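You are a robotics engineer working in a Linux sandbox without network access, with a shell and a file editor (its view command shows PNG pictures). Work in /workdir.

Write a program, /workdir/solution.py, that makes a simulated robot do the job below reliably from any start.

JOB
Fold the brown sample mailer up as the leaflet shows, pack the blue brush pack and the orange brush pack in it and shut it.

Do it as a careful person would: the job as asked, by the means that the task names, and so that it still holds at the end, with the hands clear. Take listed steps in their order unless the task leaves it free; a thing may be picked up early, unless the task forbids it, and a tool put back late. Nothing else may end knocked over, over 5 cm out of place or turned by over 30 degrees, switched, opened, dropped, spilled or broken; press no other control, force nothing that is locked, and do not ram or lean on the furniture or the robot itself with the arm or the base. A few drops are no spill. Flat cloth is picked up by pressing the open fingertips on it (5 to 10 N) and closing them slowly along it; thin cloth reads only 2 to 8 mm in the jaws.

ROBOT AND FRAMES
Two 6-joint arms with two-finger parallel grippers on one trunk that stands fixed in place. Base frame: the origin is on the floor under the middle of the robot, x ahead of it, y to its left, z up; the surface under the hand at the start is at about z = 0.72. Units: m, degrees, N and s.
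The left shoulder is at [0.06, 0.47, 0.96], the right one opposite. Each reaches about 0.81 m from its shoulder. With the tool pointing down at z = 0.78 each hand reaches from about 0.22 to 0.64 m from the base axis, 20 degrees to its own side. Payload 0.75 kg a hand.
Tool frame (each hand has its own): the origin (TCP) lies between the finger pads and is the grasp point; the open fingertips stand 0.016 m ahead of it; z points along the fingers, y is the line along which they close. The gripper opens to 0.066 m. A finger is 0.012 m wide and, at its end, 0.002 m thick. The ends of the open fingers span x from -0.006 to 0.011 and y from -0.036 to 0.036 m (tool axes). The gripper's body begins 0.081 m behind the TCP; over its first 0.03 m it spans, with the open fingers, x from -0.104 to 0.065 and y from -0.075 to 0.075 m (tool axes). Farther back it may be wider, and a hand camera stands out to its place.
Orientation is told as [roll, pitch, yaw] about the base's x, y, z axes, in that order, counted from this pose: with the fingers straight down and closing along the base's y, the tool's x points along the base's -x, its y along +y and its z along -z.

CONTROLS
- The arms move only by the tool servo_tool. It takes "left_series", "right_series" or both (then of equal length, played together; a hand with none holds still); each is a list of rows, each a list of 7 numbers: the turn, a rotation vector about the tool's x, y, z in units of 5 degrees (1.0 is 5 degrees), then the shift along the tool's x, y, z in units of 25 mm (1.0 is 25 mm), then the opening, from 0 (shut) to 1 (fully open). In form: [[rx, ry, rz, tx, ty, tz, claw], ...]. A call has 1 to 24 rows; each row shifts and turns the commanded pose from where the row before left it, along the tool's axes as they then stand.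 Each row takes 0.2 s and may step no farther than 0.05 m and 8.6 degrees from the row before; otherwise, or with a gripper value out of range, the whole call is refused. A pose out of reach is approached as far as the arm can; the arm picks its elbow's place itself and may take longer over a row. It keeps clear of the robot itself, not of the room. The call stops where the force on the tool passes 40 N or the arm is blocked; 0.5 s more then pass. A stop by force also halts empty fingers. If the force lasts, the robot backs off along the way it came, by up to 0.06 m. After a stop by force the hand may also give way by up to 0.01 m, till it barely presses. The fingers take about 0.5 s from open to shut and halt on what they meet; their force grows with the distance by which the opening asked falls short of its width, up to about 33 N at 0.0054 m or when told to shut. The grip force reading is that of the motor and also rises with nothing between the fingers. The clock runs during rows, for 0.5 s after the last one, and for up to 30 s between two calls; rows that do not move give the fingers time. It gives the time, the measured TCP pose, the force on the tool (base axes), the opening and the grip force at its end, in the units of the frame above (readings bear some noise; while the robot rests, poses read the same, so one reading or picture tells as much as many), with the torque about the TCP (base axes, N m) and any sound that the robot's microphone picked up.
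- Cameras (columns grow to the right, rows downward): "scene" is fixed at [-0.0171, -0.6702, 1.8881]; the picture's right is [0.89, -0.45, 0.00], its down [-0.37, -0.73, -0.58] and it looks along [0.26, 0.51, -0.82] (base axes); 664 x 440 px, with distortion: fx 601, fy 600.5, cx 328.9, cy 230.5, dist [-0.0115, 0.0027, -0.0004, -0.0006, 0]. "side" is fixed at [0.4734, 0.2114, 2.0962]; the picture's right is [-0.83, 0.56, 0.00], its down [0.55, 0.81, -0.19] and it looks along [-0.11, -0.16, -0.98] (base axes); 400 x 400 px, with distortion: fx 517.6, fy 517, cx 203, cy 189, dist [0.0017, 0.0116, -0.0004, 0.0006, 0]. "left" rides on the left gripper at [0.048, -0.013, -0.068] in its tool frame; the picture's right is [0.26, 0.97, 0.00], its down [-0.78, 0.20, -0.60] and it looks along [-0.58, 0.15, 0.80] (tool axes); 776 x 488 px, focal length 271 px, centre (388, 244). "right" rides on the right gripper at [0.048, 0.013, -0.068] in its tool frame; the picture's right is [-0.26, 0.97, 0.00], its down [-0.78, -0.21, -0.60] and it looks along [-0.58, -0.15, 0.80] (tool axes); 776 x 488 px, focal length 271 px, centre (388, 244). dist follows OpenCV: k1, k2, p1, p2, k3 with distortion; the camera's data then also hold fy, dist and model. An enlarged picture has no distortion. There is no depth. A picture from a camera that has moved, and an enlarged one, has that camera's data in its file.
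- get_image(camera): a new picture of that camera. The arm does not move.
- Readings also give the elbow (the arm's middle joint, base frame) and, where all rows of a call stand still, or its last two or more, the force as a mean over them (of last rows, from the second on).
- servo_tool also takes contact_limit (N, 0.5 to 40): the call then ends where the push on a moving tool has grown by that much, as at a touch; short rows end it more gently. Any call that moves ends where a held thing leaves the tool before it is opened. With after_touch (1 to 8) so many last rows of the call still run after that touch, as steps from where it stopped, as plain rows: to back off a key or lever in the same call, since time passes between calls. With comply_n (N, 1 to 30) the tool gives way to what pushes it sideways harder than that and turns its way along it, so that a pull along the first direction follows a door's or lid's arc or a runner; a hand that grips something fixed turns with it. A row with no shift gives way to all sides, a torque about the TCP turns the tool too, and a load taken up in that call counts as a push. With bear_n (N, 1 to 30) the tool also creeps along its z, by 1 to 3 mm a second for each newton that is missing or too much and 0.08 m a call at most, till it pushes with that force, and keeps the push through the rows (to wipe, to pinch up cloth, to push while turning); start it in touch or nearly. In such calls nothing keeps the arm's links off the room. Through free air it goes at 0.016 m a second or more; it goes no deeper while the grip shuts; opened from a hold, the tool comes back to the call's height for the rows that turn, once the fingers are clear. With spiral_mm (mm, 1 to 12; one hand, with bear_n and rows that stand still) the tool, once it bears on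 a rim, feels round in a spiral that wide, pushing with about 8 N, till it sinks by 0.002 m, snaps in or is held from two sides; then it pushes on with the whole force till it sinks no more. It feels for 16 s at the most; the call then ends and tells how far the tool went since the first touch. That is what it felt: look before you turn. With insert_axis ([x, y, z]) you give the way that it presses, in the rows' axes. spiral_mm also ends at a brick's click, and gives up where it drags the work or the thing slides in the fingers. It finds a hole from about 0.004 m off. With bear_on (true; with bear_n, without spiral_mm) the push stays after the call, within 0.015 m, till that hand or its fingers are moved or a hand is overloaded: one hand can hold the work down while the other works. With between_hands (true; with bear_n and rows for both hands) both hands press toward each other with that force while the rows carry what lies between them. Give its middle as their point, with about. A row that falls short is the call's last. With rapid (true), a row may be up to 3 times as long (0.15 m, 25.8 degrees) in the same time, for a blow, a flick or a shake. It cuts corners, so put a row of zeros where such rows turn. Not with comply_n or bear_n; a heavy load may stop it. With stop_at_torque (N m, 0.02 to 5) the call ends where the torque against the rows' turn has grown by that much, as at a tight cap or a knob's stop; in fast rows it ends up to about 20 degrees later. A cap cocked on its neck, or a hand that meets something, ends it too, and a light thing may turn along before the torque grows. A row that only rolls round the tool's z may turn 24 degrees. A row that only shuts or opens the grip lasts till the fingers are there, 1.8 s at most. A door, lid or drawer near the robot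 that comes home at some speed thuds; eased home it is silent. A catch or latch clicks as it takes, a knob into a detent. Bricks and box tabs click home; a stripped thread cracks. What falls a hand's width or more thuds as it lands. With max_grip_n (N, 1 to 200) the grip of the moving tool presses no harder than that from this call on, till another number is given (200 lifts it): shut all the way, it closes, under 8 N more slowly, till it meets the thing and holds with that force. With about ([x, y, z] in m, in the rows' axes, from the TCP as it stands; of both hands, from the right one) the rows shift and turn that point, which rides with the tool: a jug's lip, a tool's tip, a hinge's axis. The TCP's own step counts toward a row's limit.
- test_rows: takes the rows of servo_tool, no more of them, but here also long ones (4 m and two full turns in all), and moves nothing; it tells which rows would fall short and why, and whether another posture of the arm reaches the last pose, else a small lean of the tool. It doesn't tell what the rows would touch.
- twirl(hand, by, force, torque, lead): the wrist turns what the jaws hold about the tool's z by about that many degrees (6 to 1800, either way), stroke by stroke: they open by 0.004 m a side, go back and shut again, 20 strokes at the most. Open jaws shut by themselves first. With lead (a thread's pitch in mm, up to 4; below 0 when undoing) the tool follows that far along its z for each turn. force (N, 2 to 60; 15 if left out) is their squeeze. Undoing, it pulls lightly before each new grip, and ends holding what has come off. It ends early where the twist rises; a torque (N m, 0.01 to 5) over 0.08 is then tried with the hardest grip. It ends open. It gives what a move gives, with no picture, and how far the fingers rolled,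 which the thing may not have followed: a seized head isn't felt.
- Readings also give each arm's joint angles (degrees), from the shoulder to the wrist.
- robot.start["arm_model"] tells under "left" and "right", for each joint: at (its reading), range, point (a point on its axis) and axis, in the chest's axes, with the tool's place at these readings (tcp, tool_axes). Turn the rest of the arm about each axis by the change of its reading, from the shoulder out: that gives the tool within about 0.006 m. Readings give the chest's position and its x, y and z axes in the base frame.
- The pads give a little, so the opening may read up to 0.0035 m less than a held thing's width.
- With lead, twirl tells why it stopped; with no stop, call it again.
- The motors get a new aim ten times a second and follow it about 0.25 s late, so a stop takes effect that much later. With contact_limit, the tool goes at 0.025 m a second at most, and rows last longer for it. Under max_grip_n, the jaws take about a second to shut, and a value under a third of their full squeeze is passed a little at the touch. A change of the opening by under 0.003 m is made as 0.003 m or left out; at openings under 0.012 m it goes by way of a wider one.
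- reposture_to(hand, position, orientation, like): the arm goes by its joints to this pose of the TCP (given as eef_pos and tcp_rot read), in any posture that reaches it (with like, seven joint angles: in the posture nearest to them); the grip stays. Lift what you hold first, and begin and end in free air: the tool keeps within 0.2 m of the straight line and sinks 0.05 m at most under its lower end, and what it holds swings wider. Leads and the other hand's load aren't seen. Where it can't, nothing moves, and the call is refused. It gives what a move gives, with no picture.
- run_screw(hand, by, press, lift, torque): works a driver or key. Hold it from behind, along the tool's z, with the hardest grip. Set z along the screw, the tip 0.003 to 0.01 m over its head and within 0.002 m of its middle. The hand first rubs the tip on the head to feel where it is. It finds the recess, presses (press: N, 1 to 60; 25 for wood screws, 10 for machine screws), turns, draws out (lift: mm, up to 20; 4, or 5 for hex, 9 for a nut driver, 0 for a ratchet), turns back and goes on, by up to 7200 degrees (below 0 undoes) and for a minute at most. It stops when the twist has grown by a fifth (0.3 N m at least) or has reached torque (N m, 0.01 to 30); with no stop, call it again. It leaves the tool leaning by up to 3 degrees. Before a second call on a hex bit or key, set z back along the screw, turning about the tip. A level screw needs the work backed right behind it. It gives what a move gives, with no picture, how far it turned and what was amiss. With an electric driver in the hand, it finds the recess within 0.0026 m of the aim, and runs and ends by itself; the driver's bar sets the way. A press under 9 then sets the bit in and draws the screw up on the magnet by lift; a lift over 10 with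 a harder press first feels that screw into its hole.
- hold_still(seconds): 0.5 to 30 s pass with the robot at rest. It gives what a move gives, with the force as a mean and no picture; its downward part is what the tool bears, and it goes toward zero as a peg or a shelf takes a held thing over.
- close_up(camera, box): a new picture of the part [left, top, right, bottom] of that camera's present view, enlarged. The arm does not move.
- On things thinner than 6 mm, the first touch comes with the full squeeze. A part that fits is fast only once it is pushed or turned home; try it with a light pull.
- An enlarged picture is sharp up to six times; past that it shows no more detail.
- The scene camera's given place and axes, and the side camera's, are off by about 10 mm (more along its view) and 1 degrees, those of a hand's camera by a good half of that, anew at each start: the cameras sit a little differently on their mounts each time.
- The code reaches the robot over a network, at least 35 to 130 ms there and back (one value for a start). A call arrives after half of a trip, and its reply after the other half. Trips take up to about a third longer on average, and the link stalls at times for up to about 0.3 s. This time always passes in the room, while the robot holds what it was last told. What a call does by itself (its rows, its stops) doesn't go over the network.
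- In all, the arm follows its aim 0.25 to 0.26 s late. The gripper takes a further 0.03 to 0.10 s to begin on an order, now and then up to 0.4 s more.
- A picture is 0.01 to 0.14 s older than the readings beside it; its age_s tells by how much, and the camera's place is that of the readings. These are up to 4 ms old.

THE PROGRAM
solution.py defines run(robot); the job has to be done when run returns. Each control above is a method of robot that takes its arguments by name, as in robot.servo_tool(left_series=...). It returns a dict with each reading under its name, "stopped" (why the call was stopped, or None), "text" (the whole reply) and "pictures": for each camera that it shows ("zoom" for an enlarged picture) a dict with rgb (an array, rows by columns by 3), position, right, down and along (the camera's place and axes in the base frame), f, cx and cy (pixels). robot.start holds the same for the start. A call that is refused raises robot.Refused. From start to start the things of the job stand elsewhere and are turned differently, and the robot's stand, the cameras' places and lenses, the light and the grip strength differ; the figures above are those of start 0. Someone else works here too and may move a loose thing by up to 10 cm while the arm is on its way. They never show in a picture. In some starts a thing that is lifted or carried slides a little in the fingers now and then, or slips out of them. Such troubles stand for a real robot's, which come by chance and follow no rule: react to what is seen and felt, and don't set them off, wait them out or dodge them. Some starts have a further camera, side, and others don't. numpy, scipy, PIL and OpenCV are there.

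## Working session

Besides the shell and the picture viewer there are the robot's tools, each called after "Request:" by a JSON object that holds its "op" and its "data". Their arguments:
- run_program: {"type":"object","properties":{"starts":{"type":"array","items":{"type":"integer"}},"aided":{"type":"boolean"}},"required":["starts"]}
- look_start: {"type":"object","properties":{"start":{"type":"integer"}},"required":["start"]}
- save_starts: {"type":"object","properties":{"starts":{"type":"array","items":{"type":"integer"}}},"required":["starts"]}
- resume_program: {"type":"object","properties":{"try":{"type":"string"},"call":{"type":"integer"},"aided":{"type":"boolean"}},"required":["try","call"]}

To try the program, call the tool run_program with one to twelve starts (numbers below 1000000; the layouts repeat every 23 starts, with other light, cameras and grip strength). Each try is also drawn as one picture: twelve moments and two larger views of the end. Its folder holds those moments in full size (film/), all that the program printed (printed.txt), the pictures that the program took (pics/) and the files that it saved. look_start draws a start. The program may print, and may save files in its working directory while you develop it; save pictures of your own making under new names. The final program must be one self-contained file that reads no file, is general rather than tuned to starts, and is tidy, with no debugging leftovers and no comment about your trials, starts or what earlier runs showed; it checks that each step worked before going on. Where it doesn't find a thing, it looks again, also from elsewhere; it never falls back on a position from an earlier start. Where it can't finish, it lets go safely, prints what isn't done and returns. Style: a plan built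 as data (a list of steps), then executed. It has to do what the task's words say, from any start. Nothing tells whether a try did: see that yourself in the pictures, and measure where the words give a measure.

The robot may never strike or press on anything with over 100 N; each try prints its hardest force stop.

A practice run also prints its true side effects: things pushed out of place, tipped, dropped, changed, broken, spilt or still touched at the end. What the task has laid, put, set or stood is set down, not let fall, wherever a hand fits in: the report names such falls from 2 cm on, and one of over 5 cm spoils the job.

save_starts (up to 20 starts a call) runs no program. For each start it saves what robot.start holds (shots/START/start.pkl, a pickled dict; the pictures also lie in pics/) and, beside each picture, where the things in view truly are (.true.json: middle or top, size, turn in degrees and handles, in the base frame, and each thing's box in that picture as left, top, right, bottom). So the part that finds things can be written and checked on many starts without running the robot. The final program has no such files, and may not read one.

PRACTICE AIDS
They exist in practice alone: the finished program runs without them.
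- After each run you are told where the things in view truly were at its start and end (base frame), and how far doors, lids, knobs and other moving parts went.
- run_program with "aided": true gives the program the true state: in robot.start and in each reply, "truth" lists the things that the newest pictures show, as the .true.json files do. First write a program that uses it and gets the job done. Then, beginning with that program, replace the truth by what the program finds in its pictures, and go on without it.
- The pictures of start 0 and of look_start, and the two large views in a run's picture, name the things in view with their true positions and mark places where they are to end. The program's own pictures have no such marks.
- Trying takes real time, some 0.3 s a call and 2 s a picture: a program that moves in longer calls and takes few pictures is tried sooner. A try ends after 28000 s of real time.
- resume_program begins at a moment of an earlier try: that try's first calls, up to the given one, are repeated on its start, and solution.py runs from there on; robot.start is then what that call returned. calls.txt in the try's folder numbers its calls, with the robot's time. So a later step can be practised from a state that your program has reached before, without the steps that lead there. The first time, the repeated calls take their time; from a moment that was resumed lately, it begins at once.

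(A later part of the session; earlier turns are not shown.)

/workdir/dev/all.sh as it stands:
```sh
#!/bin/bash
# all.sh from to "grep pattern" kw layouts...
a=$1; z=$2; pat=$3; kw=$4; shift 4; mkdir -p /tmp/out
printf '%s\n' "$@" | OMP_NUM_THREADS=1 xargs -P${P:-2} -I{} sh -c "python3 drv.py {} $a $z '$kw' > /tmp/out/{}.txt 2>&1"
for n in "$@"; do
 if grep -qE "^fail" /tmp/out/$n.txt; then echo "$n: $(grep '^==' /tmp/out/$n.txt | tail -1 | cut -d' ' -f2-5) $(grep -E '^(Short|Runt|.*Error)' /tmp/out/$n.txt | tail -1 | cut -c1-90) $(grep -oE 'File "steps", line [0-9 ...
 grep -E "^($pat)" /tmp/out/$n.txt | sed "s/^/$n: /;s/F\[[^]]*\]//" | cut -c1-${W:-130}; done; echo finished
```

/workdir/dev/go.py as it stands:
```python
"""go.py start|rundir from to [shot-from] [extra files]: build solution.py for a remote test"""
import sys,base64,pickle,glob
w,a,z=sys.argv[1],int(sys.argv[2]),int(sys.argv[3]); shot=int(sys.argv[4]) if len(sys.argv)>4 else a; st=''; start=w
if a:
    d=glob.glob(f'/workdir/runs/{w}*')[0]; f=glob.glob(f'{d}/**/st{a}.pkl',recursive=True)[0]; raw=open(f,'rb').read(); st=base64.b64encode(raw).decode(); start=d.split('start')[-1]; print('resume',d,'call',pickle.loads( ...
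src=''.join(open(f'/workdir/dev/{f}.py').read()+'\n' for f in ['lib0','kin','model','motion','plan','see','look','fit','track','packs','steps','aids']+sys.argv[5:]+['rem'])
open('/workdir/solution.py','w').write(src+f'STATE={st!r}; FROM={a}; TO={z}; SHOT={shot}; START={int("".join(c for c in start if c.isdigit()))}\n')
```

```bash
cd /workdir/dev; cat main.py aids.py
```

```text
def run(robot):
    """carry the plan out, step by step"""
    b=Rig(robot)
    for i,step in enumerate(PLAN):
        print(step.what)
        if not attempt(b,step):
            print('Not done:','; '.join(step.what for step in PLAN[i:])); return back_off(b)
    try: home(b,*HANDS)
    except (Short,robot.Refused): back_off(b)
    print('The mailer is packed and shut.')
import os
OFFLINE=False
LONG={'front':'front wall','back':'back wall','lid':'lid','tuck':'tuck flap'}
for n,s in (('L','left'),('R','right')):
    for k,v in dict(fear='front ear',bear='back ear',wing='lid wing',outer='outer wall',top='wall top',inner='inner wall').items(): LONG[k+n]=s+' '+v
class Aids:
    def upd(s,r):
        s.__dict__.setdefault('T',{})
        for t in r.get('truth') or []: s.T[t['name'].replace('brown sample mailer','').strip()]=t
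        if 'zoom' not in r['pictures'] and not any(h in r['pictures'] for h in HANDS) or r is s.r.start or r.get('stopped') or 'heard' in r['text']: odd(r)
    def truth(s):
        m=s.T['']; g=s.gauge
        return np.r_[(np.array(m['centre'][:2])+g[:2])*1000,(m['yaw']+90+g[2]+180)%360-180,[s.T[LONG[n]]['now'] if LONG[n] in s.T else 0 for n in HINGES]]
    gauge=np.zeros(3); tag=0; wanted=()
    def keep(s,view,cam):
        if OFFLINE:
            if os.environ.get('P'): Image.fromarray(view.rgb).save('/tmp/p%03d.png'%s.r.calls)
            return
        pickle.dump(dict(call=s.r.n,cam=cam,f=view.f,centre=view.centre,R=view.R,p=view.p,T=dict(s.T),tag=s.tag,wanted=s.wanted,gauge=s.gauge,arms={h:dict(q=a.q,cal=a.cal,width=a.width,cast=a.cast) for h,a in s.arm.items()},pose=pose_of(s),ang=dict(s.ang),seen=getattr(s,'seen',None),latched=set(s.latched),load=s.load and s.load.corners),open('k%03d.pkl'%s.r.n,'wb'))
    def want(s,*w): s.wanted=w
    def compare(s):
        if '' not in s.T: return
        m=s.T['']; s.gauge=np.r_[(s.c-m['centre'])[:2],(np.degrees(rv(s.M)[2])-m['yaw']-90+180)%360-180]; print('   vs truth',(s.gauge*[1000,1000,1]).round(1))
    def verdict(s,fit,x,wanted):
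        head='   look#%d v%d hit %.2f/%d%s'%(getattr(s.r,'n',0),len(fit.views),fit.hits.mean() if len(fit.hits) else 0,len(fit.hits),'' if fit.good else ' BAD')
        moved=x[:3]-fit.prior[:3]; head+=' moved %s'%moved.round().astype(int)*bool((abs(moved)>[4,4,2]).any())
        if '' not in s.T: return print(head,*['%s=%.0f'%(n,v) for n,v,p in zip(HINGES,x[3:],fit.prior[3:]) if n in wanted or abs(v-p)>4])
        t=s.truth(); e=x[:19]-t; e[:2]=e[:2]@ex([0,0,t[2]*RAD])[:2,:2]; off=(abs(e[:3])>[3.5,3.5,1.8]).any() or any(abs(v)>5 for n,v in zip(HINGES,e[3:]) if n[:3] not in('top','inn'))
        print(head,'err',e[:3].round(1),*['%s %.0f%+.0f'%(n,a,v) for n,a,v in zip(HINGES,t[3:],e[3:]) if n in wanted or abs(v)>5],'OFF'*bool(off),s.wanted[0]*(s.wanted==('glance',)) if s.wanted else '')
    def found(s,name,pack,worth=0):
        if pack is None: return print('   %s not found %.2f'%(name[:6],worth))
        out='   %s at %s tilt %.0f %s %.2f'%(name[:6],((pack.centre-s.c)@s.M*1000).round(),np.degrees(np.arccos(min(1,pack.axes[2,2]))),'edge'*bool(pack.half[0]<10),worth)
        if name in s.T: t=s.T[name]; out+=' err %s yaw %.1f true tilt %.0f'%(((pack.centre-t['centre']-s.gauge*[1,1,0])@s.M*1000).round(),(np.degrees(np.arctan2(pack.axes[1,1],pack.axes[0,1]))-t['yaw']-s.gauge[2]+90)%180-90,t['tilt'])
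        print(out)
    def log(s,when,*what):
        if when: print(*what)
    def steered(b,h,stations,way,cost):
        print('   steer %.0f'%cost,*['(%.0f,%.0f,%.0f)'%(np.degrees(np.arccos(min(1,-R[2,2]))),np.degrees(np.arctan2(-R[1,2],-R[0,2])),np.degrees(np.arctan2(-R[1,0],-R[0,0]))) for R in [b.M.T@w[1] for w in way[::3]]])
        if os.environ.get('Q'):
            for st,(p,R,w,q) in zip(stations,way):
                at,ax=(p-b.c)@b.M*1000,b.M.T@R; P=(at+hand_points(h,w)@ax.T)[None]; A={**b.ang,**st[3]}; g,t=clearance(P,A,st[4]); print('     q',q.round().astype(int),'gap %.0f edge %.0f through %.0f low %.0f'%(g[0],edge_gap(at[None],ax[None],A)[0],t[0],P[0,24:,2].min()))
    def st(s,h):
        a=s.arm[h]; p,R=a.pose; return '%s%s F%s w%.0f'%(h[0],((p+R@np.array([0.004,0,0.016])-s.c)@s.M*1000).round(0).astype(int),(a.force@s.M).round(0).astype(int),a.width)
    def angles(s):
        if '' not in s.T: return ''
        m=s.T['']; A={k:s.T[v]['now'] for k,v in LONG.items() if v in s.T}; old=getattr(s,'told',{}); ch={k:v for k,v in A.items() if abs(v-old.get(k,0))>0.9}; s.told={**old,**ch}
        return ' '.join('%s=%.0f'%kv for kv in ch.items())+' |m %s %.0f t%d'%(((np.array(m['centre'])+s.gauge*[1,1,0]-s.c)@s.M*1000).round().astype(int)[:2],(m['yaw']+90+s.gauge[2]-np.degrees(rv(s.M)[2])+180)%360-180,m['tilt'])
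    def note(s,tag,*hands,**view):
        if not hands and not view: return print(tag)
        print(tag,*[s.st(h) for h in hands],s.angles(),s.r.report() if OFFLINE else '')
        if view and OFFLINE: s.r.view(tag,**view)
    def fine(b,tag,h):
        n=h[0].upper(); print('   ',tag,b.st(h),*['%s=%.1f'%(k,b.T[LONG[k]]['now']) for k in ('front','back','fear'+n,'bear'+n,'outer'+n,'top'+n,'inner'+n) if LONG[k] in b.T],'g%.0f'%b.arm[h].grip,b.r.report() if OFFLINE else '')
    def failed(b,why):
        import traceback
        print('   Short',type(why).__name__,why,[(f.name,f.lineno) for f in traceback.extract_tb(why.__traceback__)][1:])
        if hasattr(b,'c'): b.note('stopped',*HANDS,az=200)
for k,v in vars(Aids).items():
    if not k.startswith('__'): setattr(Rig,k,v)
```

```bash
cd /workdir/dev; (nohup ./all.sh 0 30 XXX "mu_f=0.9,mu_c=0.7,mu_t=0.8" $(seq 0 22) > /tmp/all_out.txt 2>&1 &) ; python3 go.py 0 0 30; cat rem.py; cat lib0.py kin.py model.py
```

```text
class Counted:
    def __init__(s,r,n): s.__dict__.update(r=r,n=n)
    def __getattr__(s,k):
        v=getattr(s.r,k)
        if k in('start','Refused'): return v
        def f(**kw): s.n+=1; return v(**kw)
        return f
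def run(robot):
    import base64,traceback,sys,time
    real=sys.stdout; sys.stdout=open('log.txt','w',buffering=1)
    try: run2(robot)
    finally: sys.stdout=real
def run2(robot):
    import base64,traceback,time
    t0=time.time()
    r=Counted(robot,0); b=Rig(r)
    if STATE:
        n,d,arms=pickle.loads(base64.b64decode(STATE)); r.n=n; b.__dict__.update(d); b.packs={n:Pack(*p) for n,p in b.packs.items()}
        for h in HANDS: b.arm[h].__dict__.update(arms[h])
        b.take(robot.start)
    try:
        for i in range(FROM,min(TO,len(PLAN))):
            st=PLAN[i]; b.tag=i; print('==',i,st.what,b.last['clock'],r.n,'real %.0f'%(time.time()-t0)); assert attempt(b,st),'gave up'
            pickle.dump((r.n,{k:{n:tuple(p) for n,p in v.items()} if k=='packs' else v for k,v in b.__dict__.items() if k not in('r','arm','last','load')},{h:b.arm[h].__dict__ for h in HANDS}),open('st%d.pkl'%(i+1),'wb'))
        if TO>=len(PLAN): home(b,*HANDS)
    except Exception as e:
        print(type(e).__name__,e,[(f.name,f.lineno) for f in traceback.extract_tb(e.__traceback__)][1:])
        if hasattr(b,'c'): b.note('fail',*HANDS)
    print('end',b.last['clock'],r.n,'real %.0f'%(time.time()-t0))
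import numpy as np, json, pickle, cv2
from scipy.spatial.transform import Rotation as Rot
from PIL import Image
np.set_printoptions(precision=4,suppress=True,linewidth=160)
R0=np.diag([-1.,1.,-1.])
def rpy2R(r): return Rot.from_euler('xyz',r,degrees=True).as_matrix()@R0
def R2rpy(R): return Rot.from_matrix(R@R0).as_euler('xyz',degrees=True)
def rv(R): return Rot.from_matrix(R).as_rotvec()
def ex(v): return Rot.from_rotvec(v).as_matrix()
def unit(v): v=np.asarray(v,float); return v/np.linalg.norm(v)
def odd(r):
    for l in r['text'].split('\n'):
        if not l.startswith(('left_','right_','clock','chest','left joints allow','right joints allow','stops so far')) and 'of its own' not in l: print('  !',l)
class Bot:
    def __init__(s,robot):
        s.r=robot; s.last=robot.start; s.cmd={}; s.claw={}
        for h in ('left','right'):
            s.cmd[h]=s.pose(h); s.claw[h]=min(1,s.last[h+'_grip_width']/0.066)
    def pose(s,h): return np.array(s.last[h+'_eef_pos']),rpy2R(s.last[h+'_tcp_rot'])
    def rows(s,h,wps,step=0.03,ang=7):
        p,R=s.cmd[h]; c=s.claw[h]; out=[]
        for w in wps:
            p1=p if w[0] is None else np.array(w[0],float); R1=R if w[1] is None else w[1]; c1=c if len(w)<3 or w[2] is None else w[2]
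            d=rv(R.T@R1); n=int(max(1,np.ceil(np.linalg.norm(p1-p)/step),np.ceil(np.degrees(np.linalg.norm(d))/ang)))
            dp=(p1-p)/n
            for i in range(n):
                out.append(list(np.degrees(d/n)/5)+list(R.T@dp/0.025)+[c1]); R=R@ex(d/n); p=p+dp
            c=c1
        s.cmd[h]=(p,R); s.claw[h]=c
        return out
    def go(s,left=None,right=None,step=0.03,ang=7,**kw):
        ser={h:s.rows(h,w,step,ang) for h,w in (('left',left),('right',right)) if w}
        n=max(len(v) for v in ser.values())
        for h,v in ser.items(): v+= [[0]*6+[v[-1][6]]]*(n-len(v))
        for i in range(0,n,24):
            s.last=s.r.servo_tool(**{h+'_series':[[float(x) for x in r] for r in v[i:i+24]] for h,v in ser.items()},**kw)
            odd(s.last)
            if 'out of reach' in s.last['text']: raise RuntimeError('short')
            if s.last['stopped']: break
        return s.last
    def err(s,h):
        p,R=s.pose(h); pc,Rc=s.cmd[h]
        return 'err mm %s deg %s F %s'%(np.round((p-pc)*1000,1),np.round(np.degrees(rv(R@Rc.T)),1),s.last[h+'_wrist_force'])
def proj(pic,P):
    d=np.asarray(P)-pic['position']; z=d@pic['along']
    return np.stack([pic['cx']+pic['f']*(d@pic['right'])/z,pic['cy']+pic['f']*(d@pic['down'])/z],-1)
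def zoom_at(robot,cam,P,half):
    pic=robot.start['pictures'][cam]; u=proj(pic,P); h,w=pic['rgb'].shape[:2]
    r=half*pic['f']/((P-pic['position'])@pic['along']); ry=r*h/w
    cx=np.clip(u[0],r,w-r); cy=np.clip(u[1],ry,h-ry)
    return robot.close_up(camera=cam,box=[int(cx-r),int(cy-ry),int(cx+r),int(cy+ry)])
def frame(z,y):
    z=unit(z); y=unit(y-z*(np.dot(y,z))); return np.stack([np.cross(y,z),y,z],1)
UP,FORE,HAND=np.hypot(.3,.06),.3,.1997
BEND=np.degrees(np.arctan2(.06,.3))
def ik(h,p,R,flip=False):
    """joint angles (6) as read, for the wrist-down posture; None if out of reach"""
    sg=1 if h=='left' else -1
    w=np.asarray(p)-HAND*R[:,2]-[.06,.47*sg,.96]
    az=np.arctan2(w[1],w[0]); r=np.hypot(w[0],w[1]); d=np.hypot(r,w[2])
    c=(d*d-UP*UP-FORE*FORE)/(2*UP*FORE)
    if abs(c)>1: return None
    e=np.arccos(c); a=np.arctan2(r,w[2])-np.arctan2(FORE*np.sin(e),UP+FORE*np.cos(e))
    F=ex([0,0,az])@ex([0,a+e,0])   # z along the forearm
    Q=F.T@R
    q6=np.arccos(np.clip(Q[2,2],-1,1)); q5=np.arctan2(Q[1,2],Q[0,2]); q7=np.arctan2(Q[2,1],-Q[2,0])
    if flip: q5,q6,q7=q5-np.sign(q5)*np.pi,-q6,q7-np.sign(q7)*np.pi
    return np.array([-sg*np.degrees(az),np.degrees(a)-BEND,np.degrees(e)+BEND,-sg*np.degrees(q5),np.degrees(q6),-np.degrees(q7)*sg])
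def fk(h,q,full=False):
    sg=1 if h=='left' else -1; a=np.radians(q); p=np.array([.06,.47*sg,.96]); R=np.eye(3); J=[]
    for ax,ang,off in (((0,0,-sg),a[0],(0,0,0)),((0,1,0),a[1],(.06,0,.3)),((0,1,0),a[2],(0,0,.3)),((0,0,-sg),a[3],(0,0,0)),((0,1,0),a[4],(0,0,HAND)),((0,0,-sg),a[5],(0,0,0))):
        J.append((p,R@ax)); R=R@ex(np.array(ax)*ang); p=p+R@off
    return (p,R,J) if full else (p,R)
def gravity(h,q):
    """torque of gravity about each joint"""
    p,R,J=fk(h,q,True); sh,el,wr=J[1][0],J[2][0],J[4][0]
    mass=[(0.79,sh+(el-sh)*0.68,1),(0.32,el+(wr-el)*0.35,2),(0.41,el+(wr-el)*0.84,3),(0.115,wr+R[:,2]*0.047,4),(0.6,p+R@[-0.012,0,-0.095],5)]
    return np.array([sum(m*np.cross(c-o,[0,0,-9.81])@ax for m,c,k in mass if k>=j) for j,(o,ax) in enumerate(J)])
from scipy.ndimage import map_coordinates, gaussian_filter1d
THICK=0.0027
def _mirror(half): return half+[(x,-y) for x,y in half[::-1]]
def _panels():
    """name -> (parent, hinge point, hinge axis, outline); mm, on the flat blank"""
    P={'floor':(None,(0,0),(0,1),_mirror([(-51.5,93.3),(51.5,93.3)])),
       'front':('floor',(-51.5,0),(0,1),_mirror([(-51.5,90),(-113.9,90),(-113.9,11.5),(-108,10),(-103.5,4.5)])),
       'back':('floor',(51.5,0),(0,-1),_mirror([(51.5,90),(114.5,90)])),
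       'lid':('back',(114.5,0),(0,-1),_mirror([(114.5,82),(214.1,82)])),
       'tuck':('lid',(214.1,0),(0,-1),_mirror([(214.1,78.6),(251,78.6),(259,77),(265.5,72.5),(270.3,66),(272,58)]))}
    for n,s in (('L',1),('R',-1)):
        def add(name,parent,y,pts): P[name+n]=(parent,(0,s*y),(s,0),[(a,s*b) for a,b in pts])
        ear=[(54.8,90),(54.8,134),(58.8,138),(96.5,138),(111,113),(112.6,90)]
        add('fear','front',90,[(-a,b) for a,b in ear]); add('bear','back',90,ear)
        add('wing','lid',82,[(117.5,82),(118.5,91),(122,101),(128,111),(136,119.5),(147,128.5),(160,137),(189.3,137),(209,82)])
        add('outer','floor',93.3,[(-52.9,93.3),(52.9,93.3),(52.9,156.3),(-52.9,156.3)])
        add('top','outer'+n,156.3,[(-48.8,156.3),(48.8,156.3),(48.6,163),(-48.6,163)])
        add('inner','top'+n,163,[(-48.6,163),(48.6,163),(46,224.8),(10,224.8),(8.5,227.8),(-8.5,227.8),(-10,224.8),(-46,224.8)])
    return P
PANELS=_panels(); NAMES=list(PANELS); HINGES=NAMES[1:]
def rot(axis,a):
    x,y,z=axis; K=np.array([[0,-z,y],[z,0,-x],[-y,x,0.]]); return np.eye(3)+np.sin(a)*K+(1-np.cos(a))*K@K
def panel_frames(ang):
    """rotation and shift that take each panel's flat points (mid plane z=0) to the mailer's frame"""
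    Rs,ts={},{}
    for n,(par,h,ax,_) in PANELS.items():
        if par is None: Rs[n],ts[n]=np.eye(3),np.array([0,0,THICK/2]); continue
        r=rot((*ax,0),np.radians(ang.get(n,0))); h=np.array([*h,0])/1000
        Rs[n]=Rs[par]@r; ts[n]=ts[par]+Rs[par]@(h-r@h)
    return np.array([Rs[n] for n in NAMES]),np.array([ts[n] for n in NAMES])
def _samples(step=5.):
    S=[]; masks=np.zeros((len(NAMES),420,480),np.uint8)
    for i,n in enumerate(NAMES):
        poly=np.array(PANELS[n][3],float)
        cv2.fillPoly(masks[i],[np.round((poly[:,::-1]+[240,130])*16).astype(np.int32)],1,shift=4)
        sgn=np.sign(np.sum(poly[:,0]*np.roll(poly[:,1],-1)-poly[:,1]*np.roll(poly[:,0],-1)))
        loops=[(poly,sgn)]
        if n=='floor': loops+=[(np.array([(-10.9,s*87.7-2.1),(10.9,s*87.7-2.1),(10.9,s*87.7+2.1),(-10.9,s*87.7+2.1)]),-1) for s in (1,-1)]
        for pl,sg in loops:
            for a,b in zip(pl,np.roll(pl,-1,0)):
                L=np.linalg.norm(b-a); d=(b-a)/L; k=max(1,int(round(L/step)))
                for u in (np.arange(k)+.5)/k:
                    p=a+u*(b-a); hinge=-1
                    for j,m in enumerate(NAMES):
                        par,h,ax,o=PANELS[m]
                        if par and (m==n or par==n) and abs(d@ax)>.999 and abs((p-h)@[ax[1],ax[0]])<.2 and sg==sgn and pl is poly:
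                            along=np.array(o)@ax
                            if along.min()<p@ax<along.max(): hinge=j
                    S.append((i,*p,*d,sg*d[1],-sg*d[0],hinge))
    S=np.array(S); z=np.zeros((len(S),1))
    return S[:,0].astype(int),np.hstack([S[:,1:3]/1000,z]),np.hstack([S[:,3:5],z]),np.hstack([S[:,5:7],z]),S[:,7].astype(int),masks
S_PANEL,S_POINT,S_DIR,S_OUT,S_HINGE,MASKS=_samples()
def hidden(P,eye,Rs,ts,own,slack=0.002):
    """which points are hidden from the eye by a panel"""
    out=np.zeros(len(P),bool); far=np.linalg.norm(P-eye,axis=1)
    for i in range(len(NAMES)):
        e=(eye-ts[i])@Rs[i]; q=(P-ts[i])@Rs[i]
        with np.errstate(all='ignore'): u=e[2]/(e[2]-q[:,2])
        ok=(u>0)&((1-u)*far>slack)&(own!=i)
        h=np.round((e+np.where(ok,u,0)[:,None]*(q-e))[:,:2]*1000+[130,240]).astype(int)
        ok&=(h>=0).all(1)&(h<[420,480]).all(1)
        out[ok]|=MASKS[i,h[ok,0],h[ok,1]]>0
    return out
def brownness(rgb):
    g=cv2.GaussianBlur(rgb.astype(np.float32),(0,0),0.7)
    return g
```

```bash
cd /workdir/dev; cat motion.py plan.py
```

```text
import re
SAG=np.array([0,0.2,0.13,0.3,0.3,0]); PLAY=np.array([0.19,0.45,0.1,0.22,0.27,0.22]); PLAY_LOAD=np.array([0,0.1,0.1,0,0,0])
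KP=np.array([2.7,4.8,4.5,1.5,2.8,0.5])
MOUNT={'left':(np.array([0.0475,-0.0126,-0.0687]),ex([-0.5440,-0.4179,1.2643])),'right':(np.array([0.0475,0.0126,-0.0674]),ex([-0.4483,-0.5819,1.7593]))}
LOW,HIGH=np.array([-170,-100,25,-171,-101,-171]),np.array([170,67,170,170,123,171])
HANDS=('left','right'); SIDE={'left':1,'right':-1}; OTHER={'left':'right','right':'left'}; TABLE=0.72
class Short(Exception): pass
def load(h,q,F):
    p,R,J=fk(h,q,True); p=p+R[:,2]*0.016
    return np.array([np.cross(ax,p-o)@F for o,ax in J])
def attitude(body,mount):
    z=-unit(body); x=-unit(mount-z*np.dot(mount,z)); return np.stack([x,np.cross(z,x),z],1)
class Arm:
    def __init__(s,h): s.h=h; s.cal=np.zeros(12); s.side=np.zeros(6); s.offset=np.array([0,0.15,-0.1,0,0,0]); s.bear=np.zeros(3); s.shots=[]; s.cast=None
    def read(s,r):
        h=s.h; s.rp,s.rR=np.array(r[h+'_eef_pos']),rpy2R(r[h+'_tcp_rot']); told=np.delete(r[h+'_joint angles'],2); s.q=ik(h,s.rp,s.rR,told[4]<0)
        if abs(told[4])<6 or s.q is None or abs(s.q-told).max()>3: s.q=told
        s.width=r[h+'_grip_width']*1000; s.force=np.array(r[h+'_wrist_force']); s.grip=r[h+'_gripper_force']
    @property
    def pose(s): return fk(s.h,s.q+s.cal[:6])
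    def camera(s,q=None):
        p,R=fk(s.h,(s.q if q is None else q)+s.cal[:6]); return R@ex(s.cal[6:9])@MOUNT[s.h][1],p+R@(MOUNT[s.h][0]+s.cal[9:12])
    def joints(s,p,R,near):
        """the joint angles for a pose that lie nearest to others"""
        Q=[q-s.cal[:6] for q in (ik(s.h,p,R,flip) for flip in (False,True)) if q is not None]
        if not Q: raise Short('out of reach for the %s arm'%s.h)
        q=min(Q,key=lambda q:np.abs(q-near).sum())
        if (q<LOW-[3,3,7,3,3,3]).any() or (q>HIGH+2).any(): raise Short('the %s arm is at a joint limit'%s.h)
        return q
    def between(s,start,end,u):
        """joint angles on the straight way between two poses; a nearly straight wrist turns evenly instead"""
        (p,R,_,q),(p1,R1,_,q1)=start,end; even=q+(q1-q)*u; p=p+(p1-p)*u
        if q[4]*q1[4]>0 and min(abs(q[4]),abs(q1[4]))>15 and abs(q1-q)[3]<60: return s.joints(p,R@ex(rv(R.T@R1)*u),even)
        for _ in range(2):
            at,_,J=fk(s.h,even+s.cal[:6],True); even[:3]+=np.degrees(np.linalg.lstsq(np.array([np.cross(ax,at-o) for o,ax in J[:3]]).T,p-at,rcond=0.05)[0])
        return even
    def order(s,q):
        g=gravity(s.h,q); return q-SAG*g-s.offset+(PLAY+PLAY_LOAD*abs(g))*s.side+load(s.h,q,s.bear)/KP
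class Rig:
    def __init__(s,robot):
        s.r=robot; s.heard=''; s.holder=None; s.load=None; s.seen=None; s.target=None; s.astray=False; s.attempt=0; s.latched=set(); s.packs={}; s.arm={h:Arm(h) for h in HANDS}; s.take(robot.start)
        for a in s.arm.values(): a.claw=min(66,a.width); a.goal=a.pose; a.qg=a.q.copy(); a.cmd=(a.rp,a.rR); a.qc=a.q.copy()
    def take(s,r):
        s.last=r; s.heard+=''.join(re.findall('heard.*',r['text']))
        for a in s.arm.values(): a.read(r)
        s.upd(r)
    def swing(s,h,q,depth=0):
        """go straight to these joint angles"""
        a=s.arm[h]; a.side=np.clip(a.side+(q-a.q)/0.5,-1,1); a.bear=np.zeros(3)
        try: s.aim(h,a.order(q))
        except s.r.Refused as why:
            s.note('   refused %s'%why)
            if depth>1: raise Short(str(why))
            s.swing(h,(a.q+q)/2,depth+1); s.swing(h,q,depth+1)
        a.goal=fk(h,q+a.cal[:6]); a.qg=q
    def aim(s,h,q):
        a=s.arm[h]; p,R=fk(h,q); s.take(s.r.reposture_to(hand=h,position=p.tolist(),orientation=R2rpy(R).tolist(),like=[*q[:2],0,*q[2:]])); a.cmd=p,R; a.qc=q
    def send(s,orders,rest=2,resume=True,**kw):
        """orders: hand -> list of (joint order, opening), all of one length"""
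        hands=list(orders); steps=list(zip(*orders.values())); steps+=steps[-1:]*rest
        while steps:
            ser={h:[] for h in hands}; owner=[]; cmd={h:s.arm[h].cmd for h in hands}
            for i,step in enumerate(steps):
                ends={h:fk(h,q) for h,(q,_) in zip(hands,step)}
                n=int(1+max(max(np.linalg.norm(p-cmd[h][0])/0.046,np.linalg.norm(rv(cmd[h][1].T@R))/0.143) for h,(p,R) in ends.items()))
                if len(owner)+n>24: break
                for h,(q,c) in zip(hands,step):
                    (p,R),(p1,R1)=cmd[h],ends[h]; turn=rv(R.T@R1)/n
                    for k in range(n):
                        ser[h].append(np.round([*np.degrees(turn)/5,*R.T@(p1-p)/n/0.025,np.clip(c/66,0,1)],7).tolist()); R=R@ex(turn)
                cmd=ends; owner+=[i]*n
            before={h:(a.rp,a.rR) for h,a in s.arm.items() if h not in hands}
            s.take(s.r.servo_tool(**{h+'_series':v for h,v in ser.items()},**kw)); why=s.last['stopped']; done=owner[-1]
            if why:
                row=re.search(r'row (\d+)',why); done=owner[min(int(row[1]),len(owner))-1] if row else done
            for h,(q,c) in zip(hands,steps[done]): a=s.arm[h]; a.cmd=cmd[h]; a.claw=c; a.qc=q
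            if why and 'held thing left' in why:
                steps=steps[done:]*resume
                for h,pose in before.items(): a=s.arm[h]; a.cmd=pose; s.send({h:[(a.qc,a.claw)]},rest=0)
                for h in hands: s.aim(h,s.arm[h].qc)
            elif why or 'out of reach' in s.last['text']: raise Short(why or 'out of reach')
            else: steps=steps[done+1:]
    def move(s,h,way,step=0.01,ang=4,free=False,other=None,**options):
        """go straight through waypoints (position, axes, opening and perhaps joint angles); the other hand may go along"""
        paths={h:way,**({OTHER[h]:other} if other else {})}; tracks={h:[] for h in paths}; at={h:(*s.arm[h].goal,s.arm[h].claw,s.arm[h].qg) for h in paths}
        for points in zip(*paths.values()):
            to={h:(*w[:3],s.arm[h].joints(*w[:2],w[3] if len(w)>3 else at[h][3])) for h,w in zip(paths,points)}
            n=int(1+max(max(np.linalg.norm(p1-p)/step,np.degrees(np.linalg.norm(rv(R.T@R1)))/ang,abs(c1-c)/2000/step,abs(q1-q).max()/10) for (p,R,c,q),(p1,R1,c1,q1) in zip(at.values(),to.values())))
            for h in paths:
                tracks[h]+=[(s.arm[h].between(at[h],to[h],u),at[h][2]+(to[h][2]-at[h][2])*u) for u in np.arange(1,n+1)/n]
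            at=to
        orders={h:[] for h in paths}
        for h in paths:
            a=s.arm[h]; was=a.qg if a.bear.any() else a.q; a.goal=at[h][:2]; a.qg=at[h][3]
            for q,c in tracks[h]:
                a.side=np.clip(a.side+(q-was)/0.1,-1,1); was=q; orders[h].append((a.order(q),c))
        s.send(orders,**options)
        if free: a.offset+=0.3*np.clip(a.q-a.qg,-0.4,0.4)*(abs(a.side)>0.99)
    def here(s,h,shift=(0,0,0),back=0,width=None):
        """a waypoint beside the present one: shifted (mm, mailer axes) and drawn back along the fingers"""
        a=s.arm[h]; p,R=a.goal; return p+(s.M@shift-R[:,2]*back)/1000,R,a.claw if width is None else width
    def settle(s,h,within=0.001):
        """correct what the hand lacks of its goal in free air"""
        for _ in range(4):
            if np.linalg.norm(s.arm[h].pose[0]-s.arm[h].goal[0])>within: s.move(h,[s.here(h)],free=True)
    def bear(s,h,force):
        """from the next move on, bear down with about this force"""
        s.arm[h].bear=-force*UPWARD
    def press(s,h,force,tries=5):
        """lean on what the fingertips meet, with about this force (base axes)"""
        a=s.arm[h]; a.bear=np.array(force,float)
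        for _ in range(tries):
            was=a.pose[0]; a.side=np.clip(load(h,a.q,a.bear)/0.4,-1,1); s.send({h:[(a.order(a.q),a.claw)]}); a.goal=a.pose; a.qg=a.q.copy()
            if (a.pose[0]-was)@unit(force)<0.0006: break
    def finger(s,h,way):
        """where the tip of the finger on that side is (mm, mailer frame)"""
        a=s.arm[h]; p,R=a.pose; return (p+R@[0.004,np.sign(R[:,1]@s.M@way)*a.width/2000,0.016]-s.c)@s.M*1000
    def jaws(s,h,width,force=200): a=s.arm[h]; s.send({h:[(a.qc,width)]},max_grip_n=force)
    def wait(s,t): s.take(s.r.hold_still(seconds=t))
    def tip(s,P,body,mount,width=0,finger=None):
        R=s.M@attitude(body,np.array(mount,float)); side=0 if finger is None else np.sign(R[:,1]@s.M@finger)
        return s.c+(s.M@P-R@[4,side*width/2,16])/1000,R,width
    def on(s,panel,angles,P,body,mount,width=0,finger=None):
        Rs,ts=panel_frames(angles); R,t=Rs[NAMES.index(panel)],ts[NAMES.index(panel)]
        return s.tip(R@P+t*1000,R@body,R@mount,width,None if finger is None else R@finger)
sin=lambda a:np.sin(np.radians(a)); cos=lambda a:np.cos(np.radians(a))
UPWARD=np.array([0,0,1.])
from scipy.ndimage import distance_transform_edt
from scipy.spatial import cKDTree
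OUTSIDE=np.array([distance_transform_edt(m==0) for m in MASKS],np.float32)
def edges(*spans,step=14):
    G=np.stack(np.meshgrid(*[np.linspace(a,b,max(2,int((b-a)/step)+1)) for a,b in spans],indexing='ij'),-1); k=np.zeros(G.shape[:3],int)
    k[[0,-1]]+=1; k[:,[0,-1]]+=1; k[:,:,[0,-1]]+=1; return G[k>=2]
def hand_points(h,width=0):
    y=-13*SIDE[h]; P=[edges((-30,30),(-76,76),(-100,-70)),edges((-104,-30),(-24,24),(-135,-81)),edges((30,66),(y-14,y+14),(-95,-72)),edges((-30,30),(-40,40),(-280,-130),step=30)]
    for t in np.arange(78,21,-8):
        x0,x1,y=[np.interp(t,[0,20,56,66],v) for v in ((-1,-9,-24,-28),(9,16,30,34),(2,10.6,26,26))]; P.insert(0,[(x,s*(y+width/2),16-t) for x in (x0,4,x1) for s in (1,-1)])
    return np.vstack(P)
def clearance(P,angles,pushed=(),nearest=24,spare=5):
    """how far sets of points (mm, mailer frame) keep from the raised panels, and how deep they reach through the pushed one"""
    Rs,ts=panel_frames(angles); d=P[...,2].copy(); through=np.zeros(len(P))
    for n,R,t,out in zip(NAMES,Rs,ts*1000,OUTSIDE):
        if R[2,2]>0.99 and t[2]<8 and n not in pushed: continue
        q=(P-t)@R; u=q[...,:2]+[130,240]; c=np.clip(u,0,[419,479]); beside=out[c[...,0].astype(int),c[...,1].astype(int)]+np.abs(u-c).sum(-1)
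        if n in pushed: through=np.maximum(through,np.where((beside<2)&(q[...,2]<12),q[...,2]+2,0).max(1))
        else:
            d=np.minimum(d,np.hypot(beside,q[...,2])+np.where(np.arange(P.shape[1])<nearest,spare,0))
            depth=np.where(beside<1,q[...,2],0)[:,nearest:]; through=np.maximum(through,np.minimum(depth.max(1),-depth.min(1)))
    return d.min(-1),np.maximum(through,0)
def heights(b,P):
    """how high points (mm, mailer frame) lie above the table, or above the packs on the tray"""
    q=(P@b.M.T/1000+b.c-[*b.tray[:2],0])@ex([0,0,b.tray[2]])
    return P[...,2]-24*(abs(q[...,:2])<[0.09,0.1]).all(-1)
def edge_gap(p,R,angles):
    """how far the cut edges keep from the body of hands at these poses (mm, mailer frame)"""
    Rs,ts=panel_frames(angles); E=(np.einsum('nij,nj->ni',Rs[S_PANEL],S_POINT)+ts[S_PANEL])[S_HINGE<0][::2]*1000; q=(E[E[:,2]>12]-p[:,None])@R
    return np.min([np.linalg.norm(np.maximum(abs(q-middle)-half,0),axis=-1).min(1,initial=99) for middle,half in (((0,0,-85),(30,76,15)),((48,0,-84),(18,27,12)),((-67,0,-108),(37,24,27)),((0,0,-190),(30,40,90)))],axis=0)
def ikv(h,p,R,flip):
    sg=SIDE[h]; w=p-HAND*R[:,:,2]-[.06,.47*sg,.96]
    az=np.arctan2(w[:,1],w[:,0]); r=np.hypot(w[:,0],w[:,1]); c=(r*r+w[:,2]**2-UP*UP-FORE*FORE)/(2*UP*FORE); e=np.arccos(np.clip(c,-1,1)); a=np.arctan2(r,w[:,2])-np.arctan2(FORE*np.sin(e),UP+FORE*np.cos(e))
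    Q=Rot.from_euler('ZY',np.stack([az,a+e],1)).as_matrix().transpose(0,2,1)@R
    q6=np.arccos(np.clip(Q[:,2,2],-1,1)); q5=np.arctan2(Q[:,1,2],Q[:,0,2]); q7=np.arctan2(Q[:,2,1],-Q[:,2,0])
    if flip: q5,q6,q7=q5-np.sign(q5)*np.pi,-q6,q7-np.sign(q7)*np.pi
    return np.degrees(np.stack([-sg*az,a,e,-sg*q5,q6,-q7*sg],1))+[0,-BEND,BEND,0,0,0]
BODY=np.array([(x,y,-70) for x in (-30,30) for y in (-76,76)]+[(-104,y,-85) for y in (-24,24)]+[(66,y,-72) for y in (-27,27)]+[(x,y,-130) for x in (-35,35) for y in (-40,40)])/1000
def room(b,h,p,R):
    """joint angles for poses, in both postures of the wrist, and how many degrees they have to spare"""
    q=np.vstack([ikv(h,p,R,flip) for flip in (False,True)])-b.arm[h].cal[:6]; p,R=fkv(h,q)[:2]; B=p[:,None]+BODY@R.transpose(0,2,1)
    return q,np.minimum.reduce([(q-LOW).min(1),(HIGH-q).min(1),600*np.maximum(B[...,0]-0.179,B[...,2]-0.855).min(1)])
def room_near(b,h,p,R,near):
    """the same, in whichever posture lies nearer to given joint angles"""
    q,spare=room(b,h,p,R); own=np.arange(len(q)); other=np.roll(own,len(p)); k=np.where(np.abs(q-near).sum(1)<np.abs(q[other]-near).sum(1),own,other)
    return q[k],spare[k]
def tilted(t,az): return ex(np.radians(t)*np.array([-sin(az),cos(az),0]))
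ATTITUDES=np.array([tilted(t,az)@attitude(UPWARD,np.array([cos(r),sin(r),0])) for t in range(0,66,8) for az in np.linspace(0,360,int(30*sin(t))+1,endpoint=False) for r in range(0,360,20)])
def steer(b,h,stations,keep=600,rigid=False,holding=False,turn=50):
    """for each station (poses, opening, angles, pushed panel, dislike) pick the pose that keeps the hand clear and the joints free"""
    p,R=b.arm[OTHER[h]].goal; other=cKDTree(((p-b.c)*1000+hand_points(OTHER[h],b.arm[OTHER[h]].claw)@R.T)@b.M); trail=[]
    for p,R,width,angles,pushed,dislike in stations:
        q,spare=room(b,h,p,R)
        if len(trail) in (0,len(stations)-1) and not holding: spare=np.min([spare]+[room_near(b,h,p+UPWARD*up-R[:,:,2]*0.033,R,q)[1] for up in (0,0.07)],axis=0)
        q,spare,i=q[spare>0],spare[spare>0],np.nonzero(spare>0)[0]%len(p)
        if not len(i): raise Short('no way for the %s hand'%h)
        each,k=np.unique(i,return_inverse=True); at,axes=(p[each]-b.c)@b.M*1000,b.M.T@R[each]; P=at[:,None]+hand_points(h,width)@axes.transpose(0,2,1)
        angles={**b.ang,**angles}; gap,through=clearance(P,angles,pushed); apart=other.query(P[:,::3],distance_upper_bound=60)[0].min(1)
        for sway in angles.get('sway',(0,)): gap=np.minimum(gap,edge_gap(at,axes,{**angles,'back':angles['back']+sway}))
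        cost=(np.maximum(14-gap,0)/3)**2+(through/2)**2+(np.maximum(14-heights(b,P[:,24:]).min(1),0)/1.2)**2+(np.maximum(30-apart,0)/4)**2
        cost=cost[k]+(np.maximum(12-spare,0)/4)**2+(dislike+np.zeros(len(p)))[i]
        if trail:
            links=total[:,None]+(((last[:,None]-q[None]).astype(np.float32)/20)**2).sum(-1)+1e3*(faced.reshape(-1,9)@R[i].reshape(-1,9).T<1+2*cos(turn)-1e-3)+1e4*(rigid*(trail[-1][0][:,None]!=i)|(abs(last[:,None,3]-q[:,3])>turn+70))
            came=links.argmin(0); cost=cost+links.min(0)
        else: came=i*0; cost=cost+(((b.arm[h].qg-q)/(3 if holding else 150))**2).sum(-1)
        best=np.argsort(cost)[:keep]; total,last,faced=cost[best],q[best],R[i[best]]; trail.append((i[best],came[best],last))
    if total[0]>1e4: raise Short('no way for the %s hand'%h)
    j=0; way=[]
    for (i,came,q),st in zip(trail[::-1],stations[::-1]): way.insert(0,(st[0][i[j]],st[1][i[j]],st[2],q[j])); j=came[j]
    b.steered(h,stations,way,total[0])
    return way
def poke(b,P,angles,pushed,dislike=0):
    """a station for the shut fingertips at P, in any attitude"""
    R=b.M@ATTITUDES; return b.c+(b.M@P-R@[4,0,16])/1000,R,0,angles,pushed,dislike
def point(panel,angles,P):
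    Rs,ts=panel_frames(angles); i=NAMES.index(panel); return Rs[i]@P+ts[i]*1000
def leaned(b,P,body,across,width,angles,pushed=(),most=40,dislike=0,scale=25,pivot=0,step=8):
    """a station for the finger on the side 'across' at P; the hand may lean about the line along which it closes"""
    across=unit(across); leans=np.arange(-most,most+1,step); side=np.cross(body,across); turns=[ex(across*np.radians(t)) for t in leans]
    ws=[b.tip(P-pivot*side*(side@turn@body),turn@body,turn@side*m,width,across) for turn in turns for m in (1,-1)]
    return np.array([w[0] for w in ws]),np.array([w[1] for w in ws]),width,angles,pushed,np.repeat((leans/scale)**2,2)+dislike
def carried(b,station,route):
    """the stations that one becomes as the mailer follows a route"""
    p,R=station[:2]
    return [(c+(p-b.c)@b.M@M.T,M@b.M.T@R,0,dict.fromkeys(HINGES,0),(),0) for M,c in map(turned,route)]
```

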